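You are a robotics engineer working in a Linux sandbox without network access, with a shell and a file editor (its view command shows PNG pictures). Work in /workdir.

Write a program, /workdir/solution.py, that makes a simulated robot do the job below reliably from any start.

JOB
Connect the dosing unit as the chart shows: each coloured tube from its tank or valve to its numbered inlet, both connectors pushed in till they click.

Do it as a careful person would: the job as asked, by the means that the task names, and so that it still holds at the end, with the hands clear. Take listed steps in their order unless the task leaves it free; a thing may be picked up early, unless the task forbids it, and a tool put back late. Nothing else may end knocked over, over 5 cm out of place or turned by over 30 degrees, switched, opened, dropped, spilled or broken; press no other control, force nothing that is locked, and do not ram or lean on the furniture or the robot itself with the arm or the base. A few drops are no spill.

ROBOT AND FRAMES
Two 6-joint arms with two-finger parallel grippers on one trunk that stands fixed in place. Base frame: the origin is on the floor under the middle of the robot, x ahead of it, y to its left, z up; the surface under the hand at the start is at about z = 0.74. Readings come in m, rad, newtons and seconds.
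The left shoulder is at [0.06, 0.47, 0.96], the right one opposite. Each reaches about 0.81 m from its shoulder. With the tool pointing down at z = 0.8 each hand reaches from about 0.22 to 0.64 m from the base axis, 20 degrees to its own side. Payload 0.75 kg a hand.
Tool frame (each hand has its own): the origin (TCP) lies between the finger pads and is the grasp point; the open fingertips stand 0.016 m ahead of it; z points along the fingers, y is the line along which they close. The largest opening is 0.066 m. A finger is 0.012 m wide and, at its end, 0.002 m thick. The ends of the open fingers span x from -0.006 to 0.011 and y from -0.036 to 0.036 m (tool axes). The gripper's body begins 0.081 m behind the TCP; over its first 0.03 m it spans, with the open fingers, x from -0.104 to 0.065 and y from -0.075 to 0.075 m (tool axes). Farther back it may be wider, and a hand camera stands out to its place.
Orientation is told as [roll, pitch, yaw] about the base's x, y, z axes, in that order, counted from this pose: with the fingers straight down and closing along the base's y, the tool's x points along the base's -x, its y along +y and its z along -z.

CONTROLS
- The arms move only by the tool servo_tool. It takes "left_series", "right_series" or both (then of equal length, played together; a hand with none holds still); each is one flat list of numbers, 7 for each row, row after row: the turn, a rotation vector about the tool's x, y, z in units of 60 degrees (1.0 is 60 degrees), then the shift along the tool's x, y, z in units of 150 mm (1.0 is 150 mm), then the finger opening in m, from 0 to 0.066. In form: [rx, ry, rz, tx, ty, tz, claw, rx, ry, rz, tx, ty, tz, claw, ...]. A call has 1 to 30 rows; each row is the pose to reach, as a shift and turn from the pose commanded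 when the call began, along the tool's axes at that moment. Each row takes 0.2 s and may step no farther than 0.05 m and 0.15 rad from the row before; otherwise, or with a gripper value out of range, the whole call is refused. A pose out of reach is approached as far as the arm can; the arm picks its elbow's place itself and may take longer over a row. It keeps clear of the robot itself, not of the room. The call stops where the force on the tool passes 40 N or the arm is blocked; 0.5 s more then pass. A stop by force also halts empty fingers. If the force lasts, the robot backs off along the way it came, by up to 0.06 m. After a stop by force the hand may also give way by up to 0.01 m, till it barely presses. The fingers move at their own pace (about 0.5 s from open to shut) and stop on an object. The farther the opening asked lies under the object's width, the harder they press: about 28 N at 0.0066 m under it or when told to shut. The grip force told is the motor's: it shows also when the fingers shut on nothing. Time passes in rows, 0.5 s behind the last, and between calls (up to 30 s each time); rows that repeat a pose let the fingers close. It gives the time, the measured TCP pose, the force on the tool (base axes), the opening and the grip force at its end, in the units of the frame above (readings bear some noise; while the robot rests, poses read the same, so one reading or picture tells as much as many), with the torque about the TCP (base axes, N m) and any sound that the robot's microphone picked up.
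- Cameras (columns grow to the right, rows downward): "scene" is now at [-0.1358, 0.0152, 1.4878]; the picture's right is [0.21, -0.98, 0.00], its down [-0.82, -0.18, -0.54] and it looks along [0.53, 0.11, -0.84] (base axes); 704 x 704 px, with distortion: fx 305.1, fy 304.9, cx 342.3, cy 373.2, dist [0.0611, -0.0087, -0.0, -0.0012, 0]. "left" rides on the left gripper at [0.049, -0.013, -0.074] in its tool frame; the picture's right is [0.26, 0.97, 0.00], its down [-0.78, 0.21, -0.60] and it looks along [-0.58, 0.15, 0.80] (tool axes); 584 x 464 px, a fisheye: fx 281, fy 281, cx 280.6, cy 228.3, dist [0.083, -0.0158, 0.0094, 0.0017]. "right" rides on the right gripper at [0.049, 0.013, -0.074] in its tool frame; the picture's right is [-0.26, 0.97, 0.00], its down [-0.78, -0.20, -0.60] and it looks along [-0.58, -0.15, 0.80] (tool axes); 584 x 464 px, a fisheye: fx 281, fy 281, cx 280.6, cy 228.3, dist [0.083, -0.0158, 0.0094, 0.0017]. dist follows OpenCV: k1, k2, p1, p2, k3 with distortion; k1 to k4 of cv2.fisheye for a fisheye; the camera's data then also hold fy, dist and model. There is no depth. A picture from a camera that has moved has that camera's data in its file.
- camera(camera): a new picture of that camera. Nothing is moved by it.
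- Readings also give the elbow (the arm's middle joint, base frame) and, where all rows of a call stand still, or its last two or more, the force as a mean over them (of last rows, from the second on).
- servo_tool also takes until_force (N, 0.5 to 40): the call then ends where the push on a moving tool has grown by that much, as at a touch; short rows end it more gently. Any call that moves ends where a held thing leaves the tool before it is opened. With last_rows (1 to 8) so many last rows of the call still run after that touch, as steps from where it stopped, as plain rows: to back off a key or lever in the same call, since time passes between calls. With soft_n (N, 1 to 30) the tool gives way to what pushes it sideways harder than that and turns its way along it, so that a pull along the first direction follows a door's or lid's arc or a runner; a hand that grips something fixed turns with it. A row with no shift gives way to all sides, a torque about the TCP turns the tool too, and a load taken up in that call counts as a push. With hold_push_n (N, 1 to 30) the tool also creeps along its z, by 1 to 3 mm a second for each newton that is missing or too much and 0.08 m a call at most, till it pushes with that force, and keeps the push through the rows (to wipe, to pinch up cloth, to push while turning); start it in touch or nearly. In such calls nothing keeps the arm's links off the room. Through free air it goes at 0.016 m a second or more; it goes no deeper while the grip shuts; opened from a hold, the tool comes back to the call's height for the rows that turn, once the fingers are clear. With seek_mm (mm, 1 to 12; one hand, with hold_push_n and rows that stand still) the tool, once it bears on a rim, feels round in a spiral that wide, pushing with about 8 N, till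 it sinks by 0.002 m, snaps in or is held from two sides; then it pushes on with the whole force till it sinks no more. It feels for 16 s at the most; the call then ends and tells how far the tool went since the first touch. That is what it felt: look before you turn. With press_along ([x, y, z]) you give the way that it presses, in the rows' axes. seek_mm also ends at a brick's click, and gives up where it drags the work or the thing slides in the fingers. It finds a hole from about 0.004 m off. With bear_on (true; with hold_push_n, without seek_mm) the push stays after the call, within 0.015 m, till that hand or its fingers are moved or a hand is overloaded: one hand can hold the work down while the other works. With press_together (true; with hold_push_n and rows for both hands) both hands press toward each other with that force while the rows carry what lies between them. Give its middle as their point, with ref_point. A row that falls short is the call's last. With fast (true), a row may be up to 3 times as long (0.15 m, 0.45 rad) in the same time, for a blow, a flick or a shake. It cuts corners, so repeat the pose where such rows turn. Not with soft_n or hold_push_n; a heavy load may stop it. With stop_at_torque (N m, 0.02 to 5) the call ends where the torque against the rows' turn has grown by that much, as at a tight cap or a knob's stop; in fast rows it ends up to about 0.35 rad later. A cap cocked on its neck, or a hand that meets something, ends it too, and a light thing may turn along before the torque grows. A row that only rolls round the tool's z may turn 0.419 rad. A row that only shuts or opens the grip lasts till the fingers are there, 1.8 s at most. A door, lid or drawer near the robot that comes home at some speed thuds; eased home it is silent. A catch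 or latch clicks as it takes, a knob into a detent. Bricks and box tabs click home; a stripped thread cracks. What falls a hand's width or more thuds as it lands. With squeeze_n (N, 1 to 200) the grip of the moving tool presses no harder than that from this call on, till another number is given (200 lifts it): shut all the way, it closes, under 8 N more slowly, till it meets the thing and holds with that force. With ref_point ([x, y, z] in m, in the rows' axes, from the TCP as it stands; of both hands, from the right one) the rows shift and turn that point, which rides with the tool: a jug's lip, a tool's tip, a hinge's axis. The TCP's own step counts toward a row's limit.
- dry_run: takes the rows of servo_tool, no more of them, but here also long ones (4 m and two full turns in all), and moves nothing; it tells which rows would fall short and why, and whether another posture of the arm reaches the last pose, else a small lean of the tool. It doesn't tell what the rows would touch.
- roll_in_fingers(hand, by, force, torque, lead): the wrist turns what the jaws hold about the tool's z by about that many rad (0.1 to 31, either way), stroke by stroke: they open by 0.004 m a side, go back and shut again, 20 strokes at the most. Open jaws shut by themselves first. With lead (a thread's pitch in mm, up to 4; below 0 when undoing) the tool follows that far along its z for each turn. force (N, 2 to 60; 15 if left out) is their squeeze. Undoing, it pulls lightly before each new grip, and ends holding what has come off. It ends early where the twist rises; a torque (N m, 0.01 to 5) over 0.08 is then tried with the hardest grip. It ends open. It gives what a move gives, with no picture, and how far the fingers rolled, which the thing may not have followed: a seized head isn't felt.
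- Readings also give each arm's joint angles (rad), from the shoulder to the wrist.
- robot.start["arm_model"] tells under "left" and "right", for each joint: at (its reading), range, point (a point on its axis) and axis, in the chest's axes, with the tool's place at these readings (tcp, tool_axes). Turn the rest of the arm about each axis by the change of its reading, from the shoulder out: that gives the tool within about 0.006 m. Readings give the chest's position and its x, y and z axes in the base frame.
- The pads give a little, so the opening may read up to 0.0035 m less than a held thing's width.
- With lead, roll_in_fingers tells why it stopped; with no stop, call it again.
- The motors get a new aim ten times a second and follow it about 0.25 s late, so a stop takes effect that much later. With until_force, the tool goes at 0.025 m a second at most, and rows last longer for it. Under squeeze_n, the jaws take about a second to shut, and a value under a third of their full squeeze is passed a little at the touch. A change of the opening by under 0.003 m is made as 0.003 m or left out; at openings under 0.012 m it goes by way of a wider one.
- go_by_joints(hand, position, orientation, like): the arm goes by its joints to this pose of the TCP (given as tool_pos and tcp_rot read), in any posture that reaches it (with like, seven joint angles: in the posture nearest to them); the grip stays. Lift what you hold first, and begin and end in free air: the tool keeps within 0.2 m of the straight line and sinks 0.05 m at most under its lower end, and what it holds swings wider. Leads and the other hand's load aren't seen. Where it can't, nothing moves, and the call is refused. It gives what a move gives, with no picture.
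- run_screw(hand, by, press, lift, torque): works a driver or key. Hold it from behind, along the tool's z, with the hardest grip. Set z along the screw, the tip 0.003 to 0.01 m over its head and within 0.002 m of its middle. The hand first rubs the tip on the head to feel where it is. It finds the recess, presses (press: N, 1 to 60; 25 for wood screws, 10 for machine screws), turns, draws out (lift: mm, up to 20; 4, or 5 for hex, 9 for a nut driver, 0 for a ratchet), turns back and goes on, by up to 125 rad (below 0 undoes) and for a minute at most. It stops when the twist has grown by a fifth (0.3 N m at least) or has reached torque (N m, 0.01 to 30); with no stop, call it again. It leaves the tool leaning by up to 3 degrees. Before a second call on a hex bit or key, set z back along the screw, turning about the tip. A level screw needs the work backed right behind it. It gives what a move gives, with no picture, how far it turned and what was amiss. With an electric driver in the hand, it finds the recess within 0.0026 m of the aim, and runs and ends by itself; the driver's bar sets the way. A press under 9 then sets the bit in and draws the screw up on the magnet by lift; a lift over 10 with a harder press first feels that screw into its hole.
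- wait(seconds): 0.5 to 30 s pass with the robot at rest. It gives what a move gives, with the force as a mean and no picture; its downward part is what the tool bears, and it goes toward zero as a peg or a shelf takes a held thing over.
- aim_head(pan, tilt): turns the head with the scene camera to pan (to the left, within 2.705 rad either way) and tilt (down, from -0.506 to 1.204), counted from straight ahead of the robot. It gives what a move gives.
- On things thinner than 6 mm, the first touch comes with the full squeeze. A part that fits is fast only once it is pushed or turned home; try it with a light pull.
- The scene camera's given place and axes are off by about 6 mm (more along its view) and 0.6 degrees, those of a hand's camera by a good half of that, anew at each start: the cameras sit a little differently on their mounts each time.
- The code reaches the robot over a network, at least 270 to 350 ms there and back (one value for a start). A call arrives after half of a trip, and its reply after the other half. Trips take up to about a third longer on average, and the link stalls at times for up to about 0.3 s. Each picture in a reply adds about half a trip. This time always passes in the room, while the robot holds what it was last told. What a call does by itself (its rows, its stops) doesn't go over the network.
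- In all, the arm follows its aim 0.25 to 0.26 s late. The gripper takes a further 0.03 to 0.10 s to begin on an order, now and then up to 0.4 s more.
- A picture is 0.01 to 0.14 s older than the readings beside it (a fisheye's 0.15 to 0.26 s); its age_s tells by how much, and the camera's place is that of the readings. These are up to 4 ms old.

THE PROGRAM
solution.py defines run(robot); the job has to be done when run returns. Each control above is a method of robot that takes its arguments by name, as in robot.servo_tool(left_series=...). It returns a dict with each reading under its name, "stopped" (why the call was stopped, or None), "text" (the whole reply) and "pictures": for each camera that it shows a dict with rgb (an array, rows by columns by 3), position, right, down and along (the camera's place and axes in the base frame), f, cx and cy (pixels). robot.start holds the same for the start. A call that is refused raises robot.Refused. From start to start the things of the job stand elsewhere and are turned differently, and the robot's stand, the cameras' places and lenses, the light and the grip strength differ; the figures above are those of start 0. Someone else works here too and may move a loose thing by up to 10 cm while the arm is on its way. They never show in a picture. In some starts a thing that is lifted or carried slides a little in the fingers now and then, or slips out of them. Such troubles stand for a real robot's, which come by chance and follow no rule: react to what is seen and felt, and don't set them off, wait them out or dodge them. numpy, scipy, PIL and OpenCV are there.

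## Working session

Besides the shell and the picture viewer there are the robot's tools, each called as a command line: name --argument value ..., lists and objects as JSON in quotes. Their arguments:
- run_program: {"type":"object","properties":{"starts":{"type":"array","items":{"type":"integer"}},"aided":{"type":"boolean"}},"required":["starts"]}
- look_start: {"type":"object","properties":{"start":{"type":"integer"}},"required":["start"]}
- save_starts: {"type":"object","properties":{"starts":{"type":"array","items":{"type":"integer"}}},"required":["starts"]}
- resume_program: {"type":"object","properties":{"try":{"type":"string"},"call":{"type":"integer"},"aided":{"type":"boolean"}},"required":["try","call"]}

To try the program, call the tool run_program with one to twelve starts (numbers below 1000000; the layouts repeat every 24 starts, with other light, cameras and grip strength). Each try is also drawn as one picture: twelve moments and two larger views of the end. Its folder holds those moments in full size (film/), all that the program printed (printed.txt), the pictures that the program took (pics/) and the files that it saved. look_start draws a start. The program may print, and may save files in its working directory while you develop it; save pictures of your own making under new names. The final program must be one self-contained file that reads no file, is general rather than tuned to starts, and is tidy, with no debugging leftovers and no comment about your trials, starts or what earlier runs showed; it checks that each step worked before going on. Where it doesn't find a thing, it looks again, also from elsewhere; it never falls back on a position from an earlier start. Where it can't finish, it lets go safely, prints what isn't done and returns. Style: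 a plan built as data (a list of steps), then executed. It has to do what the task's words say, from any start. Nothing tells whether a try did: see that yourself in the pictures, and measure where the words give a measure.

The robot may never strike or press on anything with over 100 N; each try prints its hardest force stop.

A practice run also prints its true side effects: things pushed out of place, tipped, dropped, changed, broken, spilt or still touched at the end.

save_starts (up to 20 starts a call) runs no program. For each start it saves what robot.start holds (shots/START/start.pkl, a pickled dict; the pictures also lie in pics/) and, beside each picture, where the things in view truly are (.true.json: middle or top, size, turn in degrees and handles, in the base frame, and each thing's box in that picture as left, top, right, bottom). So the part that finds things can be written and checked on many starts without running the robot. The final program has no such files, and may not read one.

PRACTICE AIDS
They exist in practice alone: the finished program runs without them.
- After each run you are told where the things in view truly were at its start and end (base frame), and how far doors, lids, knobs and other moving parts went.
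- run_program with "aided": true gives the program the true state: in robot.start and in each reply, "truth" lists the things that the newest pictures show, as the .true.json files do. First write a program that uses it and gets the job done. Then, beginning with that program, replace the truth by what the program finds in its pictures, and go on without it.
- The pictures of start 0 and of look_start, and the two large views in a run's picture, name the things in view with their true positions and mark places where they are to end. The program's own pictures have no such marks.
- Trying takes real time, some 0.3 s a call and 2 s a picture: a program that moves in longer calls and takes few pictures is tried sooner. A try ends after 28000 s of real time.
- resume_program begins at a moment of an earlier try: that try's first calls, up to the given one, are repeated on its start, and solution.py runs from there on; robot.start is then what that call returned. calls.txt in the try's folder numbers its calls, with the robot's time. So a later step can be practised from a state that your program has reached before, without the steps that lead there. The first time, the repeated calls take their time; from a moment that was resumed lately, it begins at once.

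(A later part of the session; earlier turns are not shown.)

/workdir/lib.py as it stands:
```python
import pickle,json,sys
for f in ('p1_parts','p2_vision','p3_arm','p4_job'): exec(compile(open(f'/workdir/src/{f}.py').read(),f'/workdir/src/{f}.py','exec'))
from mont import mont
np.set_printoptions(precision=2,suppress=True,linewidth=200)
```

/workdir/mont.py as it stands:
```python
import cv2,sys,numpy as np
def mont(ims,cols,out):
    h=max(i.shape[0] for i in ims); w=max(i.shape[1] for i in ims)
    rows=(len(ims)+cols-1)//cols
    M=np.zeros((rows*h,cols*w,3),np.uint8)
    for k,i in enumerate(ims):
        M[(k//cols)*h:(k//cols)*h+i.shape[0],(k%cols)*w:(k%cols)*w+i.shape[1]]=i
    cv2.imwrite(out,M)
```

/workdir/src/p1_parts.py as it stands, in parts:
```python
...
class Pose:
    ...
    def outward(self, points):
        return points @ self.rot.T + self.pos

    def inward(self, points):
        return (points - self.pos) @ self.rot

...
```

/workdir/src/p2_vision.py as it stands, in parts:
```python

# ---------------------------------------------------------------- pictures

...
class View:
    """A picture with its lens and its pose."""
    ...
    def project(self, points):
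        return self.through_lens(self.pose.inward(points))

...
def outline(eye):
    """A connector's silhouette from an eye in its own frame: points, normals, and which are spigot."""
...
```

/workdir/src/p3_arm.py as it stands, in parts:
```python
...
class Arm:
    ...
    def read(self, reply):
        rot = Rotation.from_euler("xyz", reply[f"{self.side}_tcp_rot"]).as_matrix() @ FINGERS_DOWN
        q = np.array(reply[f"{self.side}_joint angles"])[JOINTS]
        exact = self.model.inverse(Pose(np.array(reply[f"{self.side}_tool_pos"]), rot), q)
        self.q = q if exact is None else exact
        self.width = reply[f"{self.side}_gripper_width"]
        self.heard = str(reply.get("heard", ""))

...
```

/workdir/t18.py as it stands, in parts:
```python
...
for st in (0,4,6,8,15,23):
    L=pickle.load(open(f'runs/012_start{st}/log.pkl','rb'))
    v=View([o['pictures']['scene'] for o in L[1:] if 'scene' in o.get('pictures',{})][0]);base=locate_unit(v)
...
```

View /workdir/runs/015_start0/film.png

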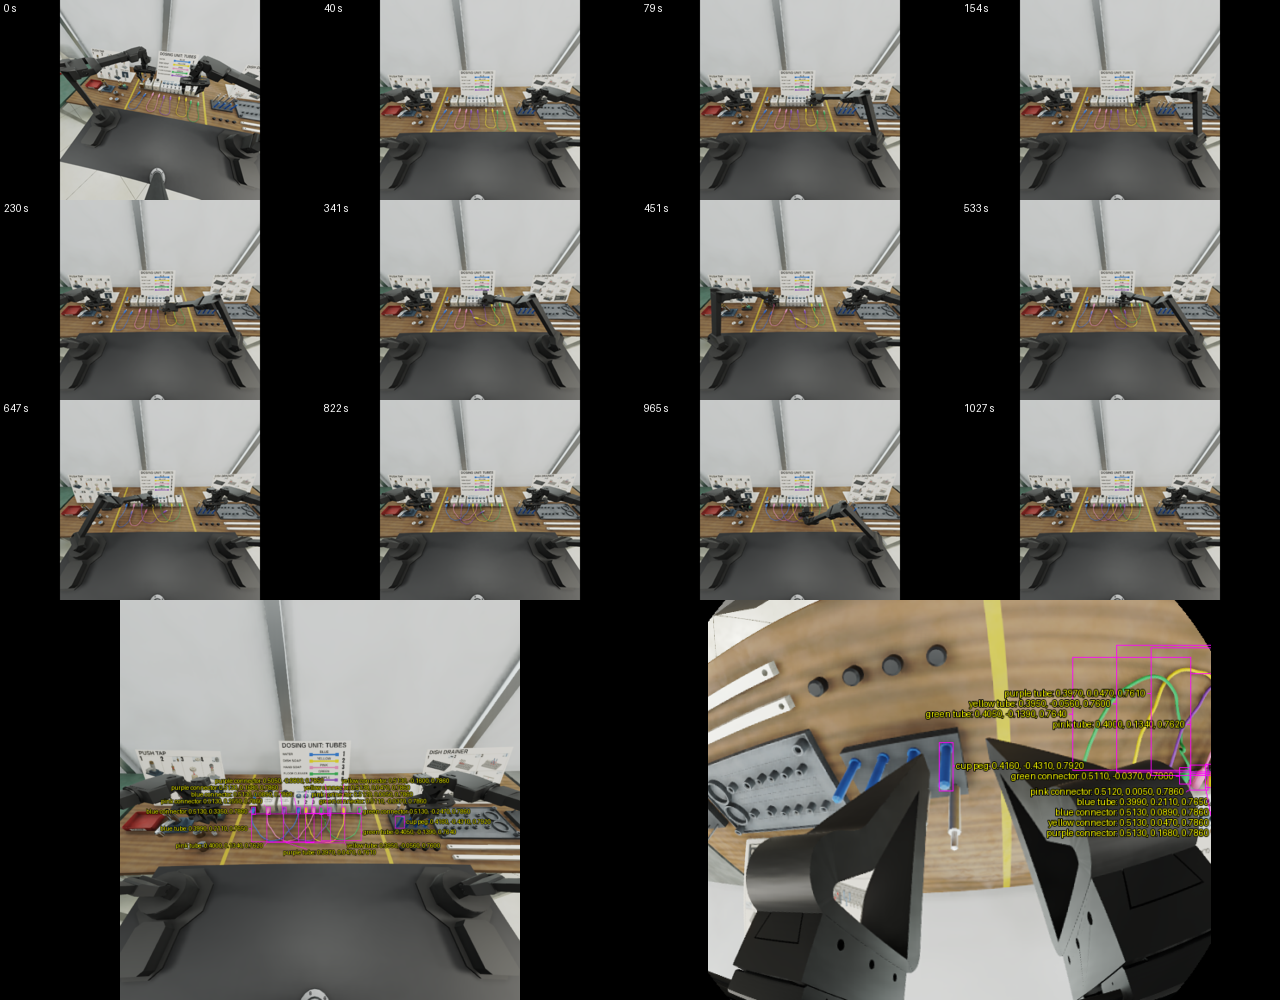

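```bash
cd /workdir; grep -E "push \[|MOVE|!!|trying" runs/015_start0/printed.txt | cut -c1-130 | head -125
```

```text
== MOVE yellow [ -59.1 -174.4] DISH SOAP right P 24 leans 0 0 cost 0.06 clutter 0.0 
   push [ 2.  -0.9  0.5] tip [ 1.5 -1.3  0.7] lead [-18.2   2.4  -4.7 -11.5  -2.9   4.1]  0.0156
   push [ 2.   0.6 -0.3] tip [ 3.1 -0.3 -0.4] lead [ -7.2   3.2  -7.3 -16.8  -1.    8.2]  0.0156
   push [3.5 1.  0.1] tip [ 4.2 -0.  -0.5] lead [-13.4   0.7  -8.6 -19.   -5.6   8.8]  0.0156
   push [5.  1.  0.8] tip [ 5.3 -0.  -0.4] lead [-21.3  -1.2 -10.9 -21.6  -7.5   8.6]  0.0156
   push [6.5 1.  1.3] tip [ 5.6 -0.  -0.4] lead [-30.1  -1.3 -16.3 -23.   -8.    6.3]  0.0156
   push [8.  1.  1.8] tip [ 6.  -0.  -0.4] lead [-37.5  -3.8 -16.5 -26.7 -12.6  12.3]  0.0156
   push [9.5 1.1 2.3] tip [ 6.6  0.  -0.3] lead [-45.4  -5.5 -19.2 -26.4 -12.4   7.8]  0.0156
   push [11.   1.1  2.6] tip [8.6 0.1 0.5] lead [-51.6  -7.3 -18.2 -29.7 -13.3  16.6]  0.0156
   push [12.5  0.9  2.1] tip [10.1  0.3  0.7] lead [-61.5  -6.1 -18.9 -34.1 -16.1  13.2]  0.0156
   push [14.   0.6  1.3] tip [10.3  0.4  0.5] lead [-73.8  -3.4 -22.8 -35.1 -16.7   8.3]  0.0156
   push [15.5  0.1  0.6] tip [10.6  0.3  0.4] lead [-85.1  -4.3 -19.8 -39.1 -21.2   8.3]  0.0156
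   push [17.  -0.2  0.2] tip [10.9  0.2  0.5] lead [-95.   -3.4 -20.4 -45.6 -22.2  13.6]  0.0156
   push [18.5 -0.5 -0.4] tip [11.1  0.3  0.4] lead [-104.6   -2.1  -23.1  -49.7  -18.9   12.8]  0.0156
   push [20.  -0.9 -0.8] tip [11.4  0.3  0.4] lead [-116.5   -1.5  -25.3  -48.4  -17.8    8.4]  0.0156
   push [21.5 -1.3 -1.2] tip [11.7  0.3  0. ] lead [-121.    -1.7  -26.3  -50.9  -17.3    9.9]  0.0156
   push [23.  -1.7 -1.3] tip [11.9  0.3  0. ] lead [-121.2   -2.   -27.9  -53.2  -18.1    9.8]  0.0156
   push [24.5 -2.  -1.4] tip [12.8  0.4 -0.4] lead [-120.9   -4.6  -27.8  -53.1  -16.9    6.3]  0.0156
   push [26.  -2.4 -0.9] tip [13.4  0.4 -0.5] lead [-121.6   -7.   -27.   -57.1  -22.8    8.6]  0.0156
   push [ 2.   0.5 -0.2] tip [ 2.  -0.6  0.6] lead [ -5.5   6.5  -6.  -11.4  -4.1   8.1]  0.0156
   push [ 3.5  1.3 -1. ] tip [ 4.1  0.4 -0.5] lead [-9.6  4.5 -8.  -9.8 -2.2  2. ]  0.0156
   push [ 5.   0.8 -0.4] tip [ 5.3  0.  -0.3] lead [-20.9   5.4 -13.5 -15.7  -3.2   8. ]  0.0156
   push [6.5 0.8 0. ] tip [ 5.6  0.  -0.4] lead [-30.    4.9 -17.  -20.1  -5.4   5.7]  0.0156
   push [8.  0.8 0.5] tip [ 9.4 -0.1 -0.4] lead [-34.2  -3.   -8.1 -22.1  -8.8  12.9]  0.0156
   push [9.5 0.9 1. ] tip [10.9 -0.1 -0.5] lead [-44.4  -1.1 -17.8 -22.   -9.3   5. ]  0.0156
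   push [11.   1.   1.6] tip [11.9 -0.1 -0.4] lead [-52.7  -1.4 -24.  -20.7  -8.   -3.4]  0.0156
   push [12.5  1.1  2. ] tip [12.7 -0.2 -0.7] lead [-58.9  -3.8 -24.5 -29.1 -12.4   2. ]  0.0156
  !! heard 89 snap
   push [14.   1.4  2.9] tip [16.6 -0.4 -0.6] lead [-60.4 -12.  -16.6 -33.  -16.8   9.7] snap 0.0156
== MOVE green [ -94.3 -294.2] FLOOR CLEANER right P 12 leans 0 0 cost 0.30 clutter 0.0 
   push [ 2.  -0.2 -0.5] tip [ 1.6 -1.7 -0.2] lead [ -6.2   3.7  -3.6 -21.1  -0.4  16.8]  0.0156
   push [ 2.   1.8 -0.2] tip [ 3.  -0.1 -0.3] lead [  5.    0.8  -1.1 -18.3 -11.1  13.1]  0.0156
   push [3.5 1.9 0.2] tip [ 3.9 -0.1 -0.5] lead [ -2.1  -0.3  -6.1 -12.3 -11.1   2.8]  0.0156
   push [5.  2.1 0.7] tip [ 5.2  0.1 -0.4] lead [ -6.9  -3.1  -6.8 -14.2 -14.3  -1.3]  0.0156
   push [6.5 2.  1.2] tip [ 5.5  0.1 -0.4] lead [-14.   -2.5 -13.6 -16.  -14.2  -0.5]  0.0156
   push [8.  1.8 1.7] tip [ 6.2 -0.1 -0.4] lead [-19.7  -4.7 -14.9 -18.8 -16.5   3.2]  0.0156
   push [9.5 2.  2.2] tip [ 8.4 -0.   0.1] lead [-22.5  -7.  -15.5 -20.6 -15.6   9.1]  0.0156
   push [11.   2.   2.1] tip [10.3  0.   0.2] lead [-27.7  -6.8 -18.5 -24.7 -17.1   8.8]  0.0156
   push [12.5  2.   1.9] tip [10.5 -0.   0.1] lead [-35.1  -3.8 -26.9 -26.5 -16.5   3.1]  0.0156
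   push [14.   2.   1.7] tip [10.6  0.1  0. ] lead [-40.4  -5.  -27.1 -30.  -20.9   4.5]  0.0156
   push [15.5  1.9  1.7] tip [11.   0.1  0.2] lead [-45.9  -5.1 -30.1 -32.2 -19.9   9.5]  0.0156
   push [17.   1.8  1.4] tip [11.2  0.1  0. ] lead [-52.6  -5.9 -30.9 -35.9 -23.5  11. ]  0.0156
   push [18.5  1.7  1.4] tip [11.5 -0.1 -0.2] lead [-59.9  -8.5 -29.8 -34.6 -29.3   6.1]  0.0156
   push [20.   1.8  1.7] tip [11.9 -0.1 -0.2] lead [-63.1  -9.3 -33.4 -39.7 -29.    9.6]  0.0156
   push [21.5  1.9  1.9] tip [12.2 -0.1 -0.2] lead [-68.  -10.5 -35.9 -41.2 -31.    9.4]  0.0156
   push [23.   2.   2.2] tip [12.3 -0.1 -0.3] lead [-72.  -11.6 -38.7 -45.4 -33.1  13.9]  0.0156
   push [24.5  2.2  2.5] tip [12.5 -0.1 -0.2] lead [-76.4 -13.  -40.9 -47.2 -35.6  15. ]  0.0156
   push [26.   2.3  2.8] tip [13.   0.2 -0.2] lead [-81.5 -15.4 -41.  -48.8 -38.8  14.7]  0.0156
   push [ 2.  -0.1 -0.2] tip [ 1.7 -1.4 -0.6] lead [-10.    1.6  -1.8  -7.3  -7.2  -1.1]  0.0156
   push [2.  1.6 0.6] tip [ 3.4  0.1 -0.4] lead [ 1.1  0.7 -5.4 -7.9 -5.6 -2. ]  0.0156
   push [3.5 1.5 1.1] tip [ 5.2  0.2 -0.4] lead [ -4.1  -2.2  -4.2 -14.4 -13.1   5.1]  0.0156
   push [5.  1.3 1.5] tip [ 5.7  0.  -0.4] lead [-12.5  -0.9 -12.1 -15.6 -12.6   2. ]  0.0156
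   push [6.5 1.3 2. ] tip [ 7.6 -0.2 -0.4] lead [-16.6  -5.  -10.1 -18.1 -15.3   3.4]  0.0156
   push [8.  1.5 2.4] tip [10.4 -0.1 -0.4] lead [-19.5  -8.9  -8.6 -20.2 -19.5   6.7]  0.0156
   push [9.5 1.7 2.9] tip [11.4  0.  -0.5] lead [-25.8  -6.8 -19.2 -21.5 -17.1  -1.1]  0.0156
   push [11.   1.7  3.5] tip [11.8  0.  -0.5] lead [-30.2  -7.8 -22.9 -29.6 -20.1   8.5]  0.0156
   push [12.5  1.6  4.2] tip [11.8  0.2 -0.4] lead [-36.9  -9.6 -24.9 -32.6 -24.9   6.4]  0.0156
   push [14.   1.4  4.7] tip [12.5  0.1 -0.4] lead [-43.5 -12.  -26.  -36.2 -25.3   6.9]  0.0156
   push [15.5  1.2  5.1] tip [12.8  0.1 -0.3] lead [-51.9 -12.4 -31.  -33.5 -25.7   1.8]  0.0156
   push [17.   1.1  5.5] tip [12.8  0.2 -0.2] lead [-58.2 -13.7 -33.1 -37.2 -28.6   6.3]  0.0156
   push [18.5  0.9  5.8] tip [13.   0.1 -0.4] lead [-65.2 -15.3 -35.  -39.9 -30.2   9.2]  0.0156
   push [20.   0.7  6. ] tip [13.1 -0.1 -0.2] lead [-71.2 -16.3 -36.5 -44.5 -34.4  14. ]  0.0156
   push [21.5  0.9  6. ] tip [14.1  0.  -0.3] lead [-75.4 -19.  -35.8 -44.4 -35.9  13.2]  0.0156
   push [23.   0.9  6. ] tip [15.5 -0.  -0.2] lead [-81.3 -19.3 -39.4 -43.8 -34.    9.4]  0.0156
  !! heard 166 snap
   push [24.5  0.9  6. ] tip [16.6 -0.2  0.6] lead [-85.7 -16.6 -45.7 -47.9 -31.7  14.2] snap 0.0156
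== MOVE yellow [ -57.8 -100.2] inlet 2 right P 30 leans 0 0 cost 2.12 clutter 0.0 LAY DOWN [-120.    15.   -37.3]
== MOVE purple [-74.  -10.8] inlet 5 right P 24 leans 0 0 cost 0.21 clutter 0.0 
   push [ 2.  -0.7 -2. ] tip [ 1.9 -1.6 -1.5] lead [-19.    3.8  -2.6  -5.2   2.3  -0.2]  0.0156
   push [ 2.   1.2 -0.2] tip [ 2.9 -0.5 -0.1] lead [ -5.2  -1.7   1.1 -10.3  -9.5   3. ]  0.0156
   push [ 3.5  1.8 -0.1] tip [ 3.1 -0.1 -0.3] lead [-12.2  -2.5  -2.2 -11.5 -11.7   4. ]  0.0156
   push [5.  1.9 0.3] tip [ 3.9  0.  -0.6] lead [-20.   -4.7  -4.  -16.2  -9.2   1.4]  0.0156
   push [6.5 1.8 1. ] tip [ 5.  -0.3 -0.6] lead [-28.6  -4.9  -9.7 -21.5  -6.4  10.6]  0.0156
   push [8.  2.2 1.7] tip [ 5.4 -0.3 -0.6] lead [-36.5  -5.7 -15.2 -23.7  -7.4   8.5]  0.0156
   push [9.5 2.6 2.3] tip [ 6.2 -0.2 -0.3] lead [-43.7 -10.1 -12.9 -26.2 -13.2   4.7]  0.0156
   push [11.   2.8  2.7] tip [10.1 -0.4  0.3] lead [-47.6 -15.3  -6.7 -29.7 -14.1  12.3]  0.0156
   push [12.5  3.3  2.4] tip [10.4 -0.3  0. ] lead [-59.1 -13.5 -10.3 -33.7 -26.2   2.2]  0.0156
   push [14.   3.6  2.4] tip [10.9  0.1  0. ] lead [-66.  -13.6 -13.8 -36.4 -22.7  -3.4]  0.0156
   push [15.5  3.5  2.4] tip [11.4  0.1 -0. ] lead [-77.6 -13.8 -16.  -37.8 -22.3  -4.6]  0.0156
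   push [17.   3.4  2.4] tip [11.4  0.1  0.1] lead [-89.3 -14.2 -17.3 -39.4 -25.5  -5.6]  0.0156
   push [18.5  3.2  2.3] tip [11.6  0.1  0. ] lead [-99.8 -15.6 -15.7 -45.1 -28.5  -2.6]  0.0156
   push [20.   3.1  2.3] tip [11.8  0.2 -0.1] lead [-110.3  -15.3  -19.   -48.9  -26.4   -1.8]  0.0156
   push [21.5  2.9  2.4] tip [12.2  0.  -0.2] lead [-121.8  -17.6  -17.9  -51.3  -29.8   -1. ]  0.0156
   push [23.   2.9  2.6] tip [12.4  0.  -0.2] lead [-121.8  -17.4  -22.2  -54.8  -28.2   -1.9]  0.0156
   push [24.5  2.8  2.9] tip [12.6  0.1 -0.3] lead [-122.1  -19.5  -22.2  -57.2  -31.2   -0.5]  0.0156
   push [26.   2.8  3.3] tip [12.7  0.  -0.2] lead [-121.9  -20.   -25.5  -60.8  -31.2    1.7]  0.0156
   push [ 2.  -0.6  0.6] tip [ 0.9 -3.2 -0.8] lead [-15.7   3.4  -9.4  -9.    0.1  -0.2]  0.0156
   push [2.  1.4 1.5] tip [ 1.9 -0.1  0.9] lead [ -5.4   0.5  -6.2 -10.   -8.5  -1.1]  0.0156
   push [3.5 1.5 0.4] tip [2.6 0.6 0. ] lead [-15.1   0.6  -6.3 -11.7  -6.8   1.3]  0.0156
   push [5.  0.8 0.3] tip [ 3.1  0.5 -0.5] lead [-30.7  -2.   -2.8 -17.7 -12.4   6.5]  0.0156
   push [6.5 0.3 0.9] tip [ 3.3  0.1 -0.5] lead [-44.5  -1.9  -7.7 -22.9 -10.5   5.7]  0.0156
   push [8.  0.1 1.6] tip [ 4.7 -0.1 -0.5] lead [-54.3  -5.8  -6.5 -24.7 -11.5   6.4]  0.0156
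   push [9.5 0.2 2.2] tip [ 6.2 -0.2 -0.5] lead [-62.8  -5.4 -14.4 -26.7  -5.4   7.4]  0.0156
   push [11.   0.4  2.8] tip [ 8.6 -0.4  0. ] lead [-69.4  -6.1 -18.3 -29.4  -3.3  10.4]  0.0156
   push [12.5  0.9  2.8] tip [10.3 -0.3 -0.1] lead [-77.7  -6.9 -20.4 -29.5  -7.4   6.7]  0.0156
   push [14.   1.2  2.8] tip [10.4 -0.1 -0.2] lead [-86.4  -6.2 -24.3 -36.1 -10.8   7.8]  0.0156
   push [15.5  1.3  3.1] tip [10.7 -0.2 -0.3] lead [-94.8  -8.8 -23.1 -41.4 -14.9   6.3]  0.0156
   push [17.   1.5  3.5] tip [10.9 -0.4 -0.3] lead [-103.1   -9.7  -26.4  -44.   -15.8    6. ]  0.0156
   push [18.5  2.   3.9] tip [11.1 -0.4 -0.4] lead [-109.4  -11.2  -29.2  -46.7  -16.6    4.9]  0.0156
   push [20.   2.4  4.4] tip [11.4 -0.4 -0.4] lead [-115.6  -13.5  -31.   -49.5  -18.8    5. ]  0.0156
   push [21.5  2.9  4.9] tip [11.6  0.  -0.5] lead [-120.3  -16.4  -31.8  -52.2  -21.5    4.2]  0.0156
   push [23.   2.9  5.5] tip [11.8 -0.  -0.5] lead [-120.4  -18.6  -33.7  -55.1  -22.7   -0.8]  0.0156
   push [24.5  2.9  6. ] tip [12.   0.1 -0.5] lead [-120.6  -21.5  -33.1  -59.2  -26.4   -2. ]  0.0156
   push [26.   2.8  6. ] tip [12.4  0.  -0.2] lead [-121.3  -21.9  -34.6  -58.8  -27.2   -6.4]  0.0156
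   push [2.  0.3 0. ] tip [ 1.5 -1.8  0.1] lead [-10.7   0.7  -3.3  -8.6   0.7   4.8]  0.0156
   push [ 2.   2.3 -0.2] tip [2.8 0.5 0.2] lead [  0.7  -4.1   5.4 -11.9 -12.8   5.9]  0.0156
   push [ 3.5  1.7 -0.4] tip [3.  0.7 0.2] lead [-16.1  -1.7  -0.7 -10.4  -9.2  -2.8]  0.0156
   push [ 5.   0.8 -0.6] tip [ 3.3  0.6 -0.1] lead [-32.5  -1.5  -1.8 -13.8  -7.7   2.5]  0.0156
   push [ 6.5  0.1 -0.4] tip [ 4.   0.  -0.4] lead [-45.5  -2.6  -1.3 -22.3  -9.2  13. ]  0.0156
   push [8.  0.1 0. ] tip [ 4.4  0.1 -0.4] lead [-56.8  -3.4  -5.7 -21.9  -8.2   9.2]  0.0156
   push [9.5 0.  0.5] tip [ 4.8 -0.2 -0.5] lead [-66.7  -4.4  -9.  -26.7  -7.5   9. ]  0.0156
   push [11.   0.2  1.1] tip [ 6.2 -0.  -0.3] lead [-73.5  -6.8 -10.5 -29.7  -6.3  17.8]  0.0156
   push [12.5  0.2  1.5] tip [ 9.5 -0.5  0.2] lead [-80.5  -8.  -12.8 -29.9  -1.4  13.1]  0.0156
   push [14.   0.9  1.2] tip [10.5 -0.3  0.4] lead [-88.3  -4.9 -18.9 -34.7  -6.2  11.5]  0.0156
   push [15.5  1.3  0.8] tip [10.8 -0.3  0.3] lead [-96.3  -4.  -21.7 -35.2  -8.5  10.8]  0.0156
   push [17.   1.7  0.4] tip [11.6 -0.5 -0. ] lead [-101.8   -3.9  -24.7  -38.2   -4.7    3.8]  0.0156
   push [18.5  2.2  0.4] tip [12.1 -0.3 -0.3] lead [-108.6   -7.9  -20.6  -41.3  -14.3    3.8]  0.0156
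   push [20.   2.6  0.8] tip [12.2 -0.2 -0.2] lead [-116.8   -9.1  -23.7  -41.4  -16.3    0.6]  0.0156
   push [21.5  2.9  1.1] tip [12.4 -0.2 -0.4] lead [-120.2  -11.   -23.7  -49.1  -18.8    3.3]  0.0156
   push [23.   3.1  1.5] tip [12.5 -0.1 -0.3] lead [-121.4  -13.9  -23.7  -49.3  -23.1   -2.3]  0.0156
   push [24.5  3.2  1.8] tip [12.6 -0.1 -0.3] lead [-120.7  -15.1  -25.2  -55.6  -24.7    0.7]  0.0156
   push [26.   3.4  2.2] tip [12.8  0.  -0.4] lead [-121.2  -20.2  -19.1  -60.1  -35.3    6. ]  0.0156
the purple connector does not click into inlet 5; trying again
== MOVE pink [-57.6 187.5] HAND SOAP left P 18 leans 0 0 cost 0.12 clutter 0.0 
   push [ 2.   0.5 -0.2] tip [1.7 1.1 0.5] lead [-10.8   9.1  -7.1 -16.5  -2.9  11.1]  0.0156
```

```bash
cd /workdir && grep -E "push \[|MOVE|!!|trying|last| seat" runs/015_start0/printed.txt | awk '/push \[/{last=$0;n++;next}{if(n){print "   [" n "]" last;n=0} print}' | cut -c1-170 | tail -n +16
```

```text
  !! heard 166 snap
   [1]   push [24.5  0.9  6. ] tip [16.6 -0.2  0.6] lead [-85.7 -16.6 -45.7 -47.9 -31.7  14.2] snap 0.0156
  #170 seat q1.00 m1 at [ -13.5 -252.1    0.1] ax [ 0.1 -1.2] hand [-3.6  0.7 53.5] 12.4 ERR [-0.6 -0.1 -0.3] yaw 0.1 tilt -1
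== MOVE yellow [ -57.8 -100.2] inlet 2 right P 30 leans 0 0 cost 2.12 clutter 0.0 LAY DOWN [-120.    15.   -37.3]
== MOVE purple [-74.  -10.8] inlet 5 right P 24 leans 0 0 cost 0.21 clutter 0.0 
  #214 last q0.00 m0 at [-27.9 -83.3   2.2] ax [-0.2  0.4] hand [-1.3 -0.2 12.5] 23.2 ERR [ 1.  -0.3 -1.2] yaw -0.2 tilt 0
   [18]   push [26.   2.8  3.3] tip [12.7  0.  -0.2] lead [-121.9  -20.   -25.5  -60.8  -31.2    1.7]  0.0156
  #234 last q0.00 m0 at [-16.2 -83.8   0.2] ax [-0.7 -0.1] hand [-1.3 -0.2 12.5] 23.2 ERR [ 1.7 -0.8 -1.2] yaw 0.3 tilt -2
  #246 last q0.00 m0 at [-30.1 -83.5  -0.4] ax [-0.  -0.1] hand [-1.2 -0.2 12.8] 24.4 ERR [ 0.8  0.5 -1.8] yaw -0.0 tilt -1
   [18]   push [26.   2.8  6. ] tip [12.4  0.  -0.2] lead [-121.3  -21.9  -34.6  -58.8  -27.2   -6.4]  0.0156
  #266 last q0.00 m0 at [-16.7 -83.9   0.8] ax [-0.3 -0.5] hand [-1.2 -0.2 12.8] 24.4 ERR [ 1.2  0.1 -0.6] yaw 0.7 tilt -3
  #278 last q0.00 m0 at [-29.7 -84.2   0. ] ax [ 0.  -0.1] hand [-1.  -0.2 12.9] 25.8 ERR [ 1.2 -0.2 -1.4] yaw 0.0 tilt -1
   [18]   push [26.   3.4  2.2] tip [12.8  0.  -0.4] lead [-121.2  -20.2  -19.1  -60.1  -35.3    6. ]  0.0156
  #298 last q0.00 m0 at [-16.1 -83.6   0.6] ax [-0.1 -0.8] hand [-1.  -0.2 12.9] 25.8 ERR [ 1.8  0.4 -0.8] yaw 0.9 tilt -3
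  #310 last q0.00 m0 at [-29.5 -83.5  -0.4] ax [0.2 0. ] hand [-0.8 -0.2 13. ] 27.0 ERR [ 1.4 -0.5 -0.8] yaw 0.2 tilt -1
the purple connector does not click into inlet 5; trying again
== MOVE pink [-57.6 187.5] HAND SOAP left P 18 leans 0 0 cost 0.12 clutter 0.0 
  #337 last q0.00 m0 at [-29.1 249.3   0.2] ax [0.  0.1] hand [-2.8  0.  10.5] 16.0 ERR [ 0.8 -0.7 -1.2] yaw 0.0 tilt -1
   [10]   push [14.  1.  2.] tip [14.6 -0.   0.2] lead [-63.   -3.7 -22.3 -27.5 -18.4   5.7]  0.0156
  !! heard 348 snap
   [1]   push [15.5  1.   1.8] tip [16.6 -0.1  0.3] lead [-69.6  -2.5 -27.9 -25.4 -14.    4.7] snap 0.0156
  #352 seat q1.00 m2 at [-13.  249.7  -0. ] ax [ 0.1 -1.3] hand [-5.2 -1.7 51.6] 17.0 ERR [-0.1 -0.3 -0.4] yaw 0.1 tilt -1
== MOVE blue [-71.5 340.8] WATER left P 18 leans 20 0 cost 1.52 clutter 0.0 
  #375 last q0.00 m0 at [-29.6 329.1   0.2] ax [-0.   0.2] hand [-1.4  0.1 17.6] 17.9 ERR [ 1.3  0.1 -1.2] yaw -1.0 tilt -1
   [10]   push [14.  -4.2 -1. ] tip [14.2  0.4 -0.6] lead [ -4.6  -4.  -22.4 -27.3 -27.7   7.8]  0.0156
  !! heard 386 snap
   [1]   push [15.5 -4.6 -0.4] tip [17.8  0.3  0.8] lead [ -4.6  -7.1 -22.4 -17.  -23.4  -1.9] snap 0.0156
  #390 seat q1.00 m0 at [-12.8 329.3   0. ] ax [ 0.2 -1.1] hand [-3.3 -2.4 59.9] 18.8 ERR [ 0.1 -0.7 -0.4] yaw 0.2 tilt -1
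== MOVE green [ -45.1 -195.1] inlet 4 right P 12 leans 10 10 cost 2.25 clutter 1.2 
  #413 last q0.00 m0 at [-28.8 -42.   -0.2] ax [-0.  -0.2] hand [-3.  -0.  12.7] 9.6 ERR [ 1.1  0.  -1.6] yaw -0.0 tilt -1
   [12]   push [18.5  2.3 -0.5] tip [11.3 -0.1 -0. ] lead [-118.5  -13.9   -3.2  -39.   -39.7   -3.6]  0.0156
  !! heard 426 snap
   [1]   push [20.   2.5 -0.5] tip [16.2 -0.3  0. ] lead [-113.7  -13.3  -12.6  -38.6  -16.     9.9] snap 0.0156
  #430 seat q0.92 m9 at [-13.1 -42.2   0.2] ax [ 0.4 -0.8] hand [-2.2 -0.2 53.8] 10.7 ERR [-0.2 -0.2 -0.2] yaw 0.4 tilt -1
== MOVE purple [-73.2  63.4] GLASS CLEANER left P 24 leans 0 0 cost 0.06 clutter 0.0 
  #453 last q0.00 m0 at [-30.8 162.6  -0.2] ax [0.2 0. ] hand [-1.8  0.2 12.7] 23.3 ERR [ 1.1 -0.4 -1.6] yaw -0.8 tilt -1
   [13]   push [18.5 -2.9 -2.6] tip [13.5  0.1 -0.2] lead [-75.5  -1.8 -20.2 -33.  -20.5   1.2]  0.0156
  !! heard 467 snap
   [1]   push [20.  -3.1 -2.3] tip [16.6  0.2 -0. ] lead [-77.9  -4.9 -20.8 -32.7 -12.6   9.1] snap 0.0156
  #471 seat q0.98 m4 at [-13.1 163.   -0.1] ax [-0.3 -1. ] hand [-6.  -3.4 53.6] 24.0 ERR [-0.2 -0.  -0.5] yaw -0.3 tilt -1
== MOVE yellow [-138.5   27.4] inlet 2 left P 18 leans -10 -10 cost 0.63 clutter 0.0 
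  #497 last q0.00 m0 at [-30.   41.6  -0.3] ax [-0.1  0.1] hand [-0.8  0.1 12.4] 17.2 ERR [-0.1 -0.4 -0.7] yaw -0.1 tilt -1
   [9]   push [12.5 -0.7  1.9] tip [12.4 -0.2 -0. ] lead [-86.7  -8.2 -10.3 -26.2 -28.4  -4. ]  0.0156
  !! heard 507 snap
   [1]   push [14.  -0.5  1.9] tip [16.3  0.1 -0.2] lead [-95.3 -12.9  -6.9 -27.6 -21.5  -1.7] snap 0.0156
  #511 seat q1.00 m4 at [-13.   41.9   0.1] ax [-0.1 -1. ] hand [-5.3 -1.8 49.2] 17.9 ERR [-0.1 -0.1 -0.3] yaw -0.1 tilt -1
== MOVE pink [-64.6 115.6] inlet 3 left P 24 leans 0 -10 cost 1.24 clutter 0.0 
  #534 last q0.00 m0 at [-29.2   0.    0.1] ax [-0.1  0.1] hand [-3.8  0.1 13.1] 22.4 ERR [ 0.7  0.  -1.3] yaw -0.1 tilt -1
   [17]   push [26.   1.6  1.4] tip [15.1 -0.3  0.1] lead [-122.7  -14.5  -14.2  -41.7  -26.5    6.6]  0.0156
  !! heard 552 snap
  #553 last q0.00 m0 at [-11.8  -0.2  -0.3] ax [-0.7  0.7] hand [-3.8  0.1 13.1] 22.4 ERR [ 1.1 -0.2 -1.7] yaw -0.7 tilt -2
  !! heard 554 pop
  #570 last q0.00 m0 at [-29.9  -0.1   0.9] ax [0.  0.3] hand [-3.4  0.1 12.8] 23.4 ERR [ 1.  -0.1 -1.5] yaw -1.0 tilt -1
   [10]   push [14.   0.3  3.1] tip [12.8 -0.3 -0.2] lead [-115.    -7.9  -15.3  -36.7  -19.7    6.8]  0.0156
  !! heard 581 snap
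   [1]   push [15.5  0.6  3.4] tip [16.3  0.  -0.1] lead [-116.3  -12.3  -12.5  -37.2  -13.4   11.7] snap 0.0156
  #585 seat q1.00 m4 at [-13.3  -0.   -0. ] ax [-0.1 -1.1] hand [-5.2  0.  52.9] 23.8 ERR [-0.4 -0.  -0.4] yaw -0.1 tilt -1
== MOVE blue [-88.  268.6] inlet 1 left P 12 leans -10 0 cost 1.14 clutter 0.0 
  #613 last q0.00 m0 at [-29.4  83.5   0.2] ax [-0. -0.] hand [-1.8  0.  12.5] 10.7 ERR [ 0.5  0.5 -1.2] yaw -0.0 tilt -1
   [12]   push [17.  -4.4 -0.5] tip [12.4 -0.  -0.3] lead [-77.   -7.7 -16.7 -28.3 -26.7  -8.1]  0.016
  !! heard 626 snap
   [1]   push [18.5 -4.4 -0.1] tip [16.2  0.4  0. ] lead [-82.4 -10.6 -16.  -30.9 -19.5   3.3] snap 0.0156
  #630 seat q0.99 m1 at [-13.2  84.1   0. ] ax [-0.1 -1.3] hand [ 2.2 -0.  59.2] 12.7 ERR [-0.3  0.1 -0.4] yaw -0.1 tilt -1
== MOVE purple [-83.5 -63. ] inlet 5 right P 18 leans 10 0 cost 4.63 clutter 3.8 
  !! stopped 646 stopped in row 10 (right hand): the force on the tool passed its limit at 40 N (the readings are from after the stop); the commanded pose is now the meas
the right arm was stopped; trying again
== MOVE purple [-60.8 -44.3] inlet 5 right P 12 leans 10 0 cost 5.29 clutter 3.8 
the purple connector is not where it was seen; trying again
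== MOVE purple [-41.3 -21.8] inlet 5 right P 24 leans 20 0 cost 6.04 clutter 2.8 
  #688 last q0.00 m0 at [-29.3 -83.4  -0. ] ax [-0.1 -0.2] hand [-4.6 -2.7 34.4] 56.7 ERR [12.6 -0.4 -1.4] yaw -8.1 tilt 3
   [23]   push [26.  -3.3 -1.9] tip [19.5  0.3  1.8] lead [-124.2   -0.5  -19.3  -26.4    8.4   10.9]  0.0152
  #713 last q0.00 m0 at [-10.5 -84.    1.6] ax [-0.2  0.2] hand [-4.6 -2.7 34.4] 56.7 ERR [18.4 -0.   0.2] yaw -10.2 tilt 0
  #730 last q0.00 m0 at [-30.1 -82.7   1.6] ax [0.2 0.2] hand [-3.7  0.1 42.2] 77.1 ERR [24.8  1.3  4.2] yaw -3.8 tilt 20
   [30]   push [23.   4.4  2.6] tip [41.7  0.3  6.4] lead [-114.6  -12.8  -17.3  -21.1   -1.9    3. ]  0.0156
  #762 last q0.00 m0 at [ 12.5 -83.7   6.8] ax [0.3 1. ] hand [-3.7  0.1 42.2] 77.1 ERR [31.4  1.3  6.4] yaw -2.7 tilt 1
  !! stopped 763 stopped in row 8 (right hand): the held thing left the tool; the commanded pose is now the measured one
the right arm was stopped; trying again
== MOVE purple [-13.4 -91.4] inlet 5 right P 12 leans 10 0 cost 2.86 clutter 0.1 
the purple connector is not where it was seen; trying again
```

```bash
cd /workdir
ls -l --time-style=full-iso runs/012_start*/log.pkl runs/012_start*/calls.txt | cut -c30-; ls runs/015_start0/pics | head -4
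cat > rl.py <<'E'
from lib import *
from PIL import Image
import glob,os
def load(run):
    d=glob.glob(f'/workdir/runs/{run}*')[0];L=pickle.load(open(d+'/log.pkl','rb'));L['dir']=d;return L
def view_of(L,n,white=None):
    name,kw,e=L['log'][n-1];c=kw['camera'];p=dict(e['pictures'][c]);p['rgb']=np.array(Image.open(f"{L['dir']}/pics/{n+L.get('off',0):03d}_{c}.png").convert('RGB'));return View(p,white)
def fit_view(L,f):
    v=view_of(L,f['n'],f['white']);v.pose=Pose(*f['cam']);return v
def crop(v,pose,size=150,z=3,pts=None,label=''):
    im=cv2.resize((255*(v.rgb/255)**.8).astype(np.uint8),None,fx=z,fy=z,interpolation=cv2.INTER_CUBIC)
    if pts is None: pts=v.project(pose.outward(outline(pose.inward(v.pose.pos))[0]))
    for u in pts: cv2.circle(im,tuple(int(x) for x in u*z+z/2),1,(0,255,0),-1)
    c=(v.project(pose.pos)*z).astype(int);im=np.pad(im,((600,600),(600,600),(0,0)));h=size*z//2;c=np.clip(c+600,h,[im.shape[1]-h,im.shape[0]-h])
    im=im[c[1]-h:c[1]+h,c[0]-h:c[0]+h].copy();cv2.putText(im,label,(5,20),0,.6,(255,255,0),2);return im
def sheet(ims,cols,out='v/a.png'):
    ims=list(ims)+[ims[0]*0]*(-len(ims)%cols)
    Image.fromarray(np.vstack([np.hstack(ims[i:i+cols]) for i in range(0,len(ims),cols)])).save(out)
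E
cat > t20.py <<'E'
from rl import *
L=load('015');ims=[]
F=[f for f in L['fits'] if f['tag']=='held']
for f in F[::4][:16]+F[-4:]:
    v=fit_view(L,f);ims.append(crop(v,Pose(*f['pose']),160,2,label='%d %.2f'%(f['n'],f['q'])))
sheet(ims,5)
E
python t20.py
```

```text
 598 1970-01-01 00:00:00.000000000 +0000 runs/012_start0/calls.txt
6085 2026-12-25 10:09:38.951462516 +0000 runs/012_start0/log.pkl
 599 1970-01-01 00:00:00.000000000 +0000 runs/012_start15/calls.txt
6165 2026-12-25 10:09:05.275461096 +0000 runs/012_start15/log.pkl
 599 1970-01-01 00:00:00.000000000 +0000 runs/012_start23/calls.txt
6183 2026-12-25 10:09:05.123461090 +0000 runs/012_start23/log.pkl
 597 1970-01-01 00:00:00.000000000 +0000 runs/012_start4/calls.txt
6273 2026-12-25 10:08:59.723460862 +0000 runs/012_start4/log.pkl
 598 1970-01-01 00:00:00.000000000 +0000 runs/012_start6/calls.txt
6092 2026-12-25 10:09:03.783461033 +0000 runs/012_start6/log.pkl
 598 1970-01-01 00:00:00.000000000 +0000 runs/012_start8/calls.txt
6108 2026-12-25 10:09:38.087462480 +0000 runs/012_start8/log.pkl
000_left.json
000_left.png
000_right.json
000_right.pngTraceback (most recent call last):
  File "/workdir/t20.py", line 5, in <module>
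    v=fit_view(L,f);ims.append(crop(v,Pose(*f['pose']),160,2,label='%d %.2f'%(f['n'],f['q'])))
  File "/workdir/rl.py", line 9, in fit_view
    v=view_of(L,f['n'],f['white']);v.pose=Pose(*f['cam']);return v
  File "/workdir/rl.py", line 7, in view_of
    name,kw,e=L['log'][n-1];c=kw['camera'];p=dict(e['pictures'][c]);p['rgb']=np.array(Image.open(f"{L['dir']}/pics/{n+L.get('off',0):03d}_{c}.png").convert('RGB'));return View(p,white)
                                                                                      ~~~~~~~~~~^^^^^^^^^^^^^^^^^^^^^^^^^^^^^^^^^^^^^^^^^^^^^^^^^^^
    fp = builtins.open(filename, "rb")
FileNotFoundError: [Errno 2] No such file or directory: '/workdir/runs/015_start0/pics/071_right.png'
```

View /workdir/v/a.png

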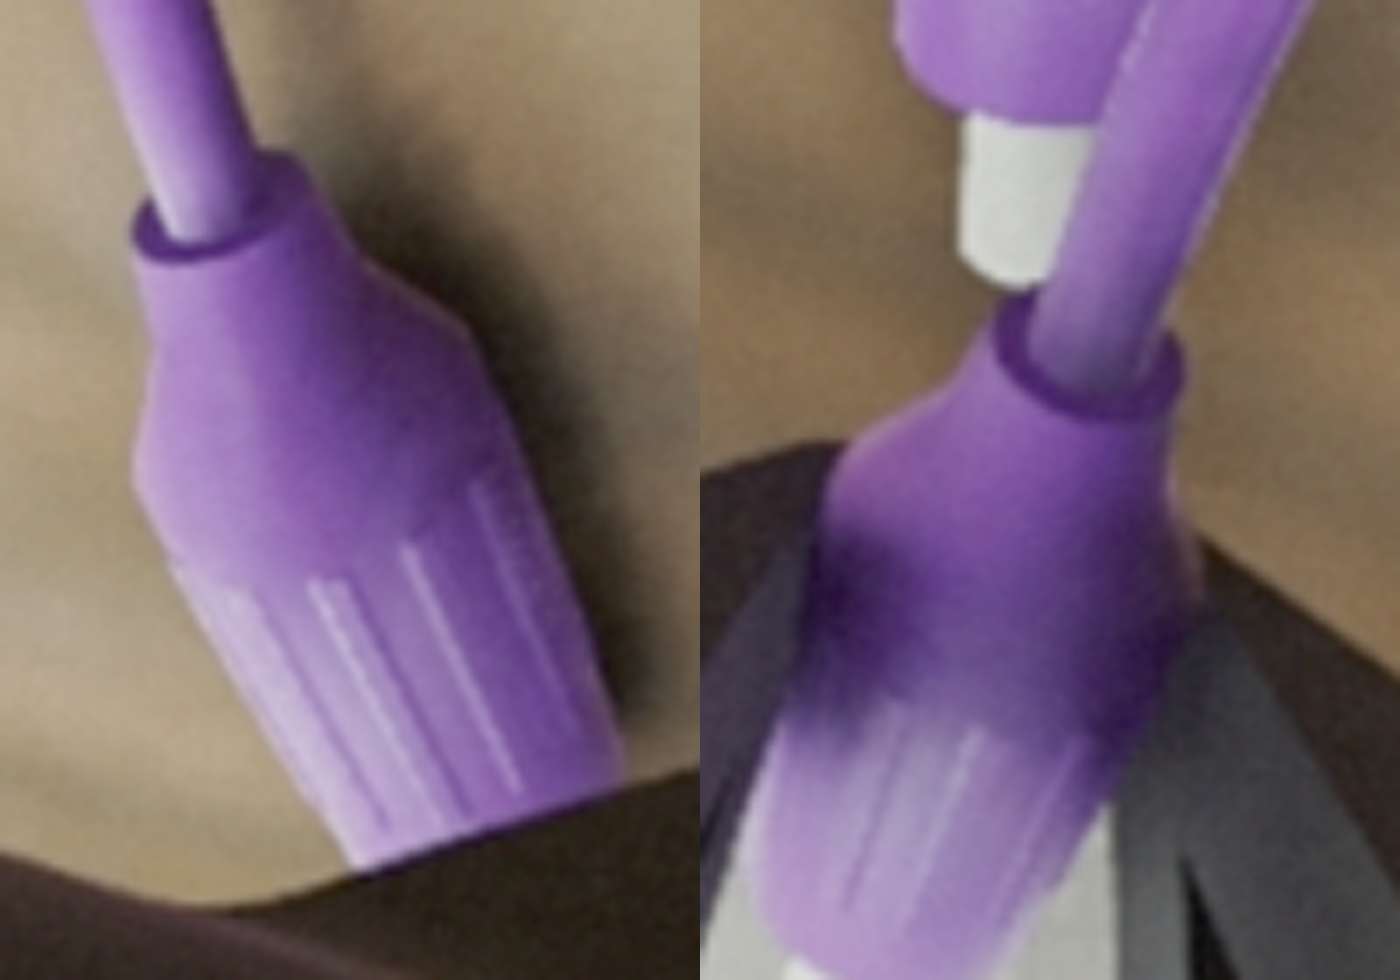

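```bash
cd /workdir && ls runs/015_start0/pics | grep png | tr '\n' ' '; ls -la runs/015_start0
```

```text
000_left.png 000_right.png 000_scene.png 005_scene.png 007_left.png 010_left.png 012_left.png 015_left.png 017_left.png 021_right.png 024_right.png 026_right.png 029_right.png 031_right.png 034_scene.png 036_right.png 039_right.png 041_right.png 044_right.png 049_right.png 052_right.png 054_right.png 056_right.png 060_right.png 084_right.png 088_right.png 090_right.png 092_right.png 095_right.png 098_right.png 113_right.png 116_scene.png 118_right.png 121_right.png 123_right.png 125_right.png 130_right.png 133_right.png 135_right.png 137_right.png 140_right.png 163_right.png 166_right.png 169_right.png 171_right.png 173_right.png 177_right.png 201_right.png 203_scene.png 205_right.png 207_right.png 209_right.png 212_right.png 221_scene.png 223_right.png 225_right.png 227_right.png 230_right.png 234_right.png 236_right.png 238_right.png 241_right.png 249_right.png 271_right.png 274_right.png 276_right.png 278_right.png 280_right.png 283_right.png 305_right.png 308_right.png 310_right.png 312_right.png 314_right.png 317_right.png 339_right.png 342_right.png 344_right.png 346_right.png 348_right.png 351_right.png 358_scene.png 360_left.png 362_left.png 364_left.png 366_left.png 370_left.png 373_left.png 375_left.png 377_left.png 380_left.png 396_left.png 398_scene.png 400_left.png 402_left.png 404_left.png 406_left.png 410_left.png 412_left.png 415_left.png 417_left.png 420_left.png 435_left.png 437_scene.png 439_right.png 441_right.png 443_right.png 445_right.png 449_right.png 451_right.png 453_right.png 455_right.png 459_right.png 476_right.png 478_scene.png 480_left.png 482_left.png 484_left.png 486_left.png 490_left.png 492_left.png 494_left.png 496_left.png 500_left.png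 518_left.png 520_scene.png 522_left.png 524_left.png 526_left.png 528_left.png 530_left.png 534_left.png 536_left.png 538_left.png 540_left.png 545_left.png 559_left.png 561_scene.png 563_left.png 565_left.png 567_left.png 569_left.png 573_left.png 575_left.png 577_left.png 579_left.png 582_left.png 602_left.png 605_left.png 607_left.png 609_left.png 611_left.png 619_left.png 635_left.png 637_scene.png 639_left.png 641_left.png 643_left.png 645_left.png 649_left.png 651_left.png 653_left.png 655_left.png 663_left.png 681_left.png 683_scene.png 685_right.png 687_right.png 689_right.png 691_right.png 693_right.png 695_right.png 702_scene.png 704_right.png 706_right.png 708_right.png 713_scene.png 715_right.png 717_right.png 719_right.png 721_right.png 723_right.png 725_right.png 729_right.png 731_right.png 733_right.png 735_right.png 739_right.png 765_right.png 768_right.png 770_right.png 772_right.png 774_right.png 783_right.png 815_right.png 821_scene.png 823_right.png 828_scene.png 829_scene.png total 7756
drwxr-xr-x  4 agent agent    4096 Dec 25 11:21 .
drwxr-xr-x 21 agent agent    4096 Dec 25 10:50 ..
-rw-r--r--  1 agent agent   16893 Jan  1  1970 calls.txt
drwxr-xr-x  2 agent agent    4096 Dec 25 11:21 film
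-rw-r--r--  1 agent agent  974642 Jan  1  1970 film.png
-rw-r--r--  1 agent agent 6790457 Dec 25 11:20 log.pkl
drwxr-xr-x  2 agent agent   20480 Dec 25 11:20 pics
-rw-r--r--  1 agent agent   54933 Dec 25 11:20 printed.txt
-rw-r--r--  1 agent agent   58028 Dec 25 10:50 solution.py
```

```bash
cd /workdir && sed -n 1,14p runs/015_start0/calls.txt; python - <<'E'
s=open('/workdir/rl.py').read()
s=s.replace("L['dir']=d;return L","L['dir']=d\n    cams=[i+1 for i,e in enumerate(L['log']) if e[0]=='camera'];fs=sorted((f for f in glob.glob(d+'/pics/*.png') if not os.path.basename(f).startswith('000')),key=lambda f:int(os.path.basename(f).split('_')[0]))\n    L['file']=dict(zip(cams,fs[-len(cams):]));return L")
s=s.replace('''f"{L['dir']}/pics/{n+L.get('off',0):03d}_{c}.png"''',"L['file'][n]")
open('/workdir/rl.py','w').write(s)
E
python t20.py
```

```text
1 1.4 s aim_head
2 3.8 s servo_tool
3 6.5 s servo_tool
4 6.9 s camera
5 10.7 s servo_tool
6 11.0 s camera
7 13.5 s servo_tool
8 13.9 s camera
9 16.2 s servo_tool
10 16.5 s camera
11 18.6 s servo_tool
12 18.9 s camera
13 20.8 s servo_tool
14 21.2 s camera
```

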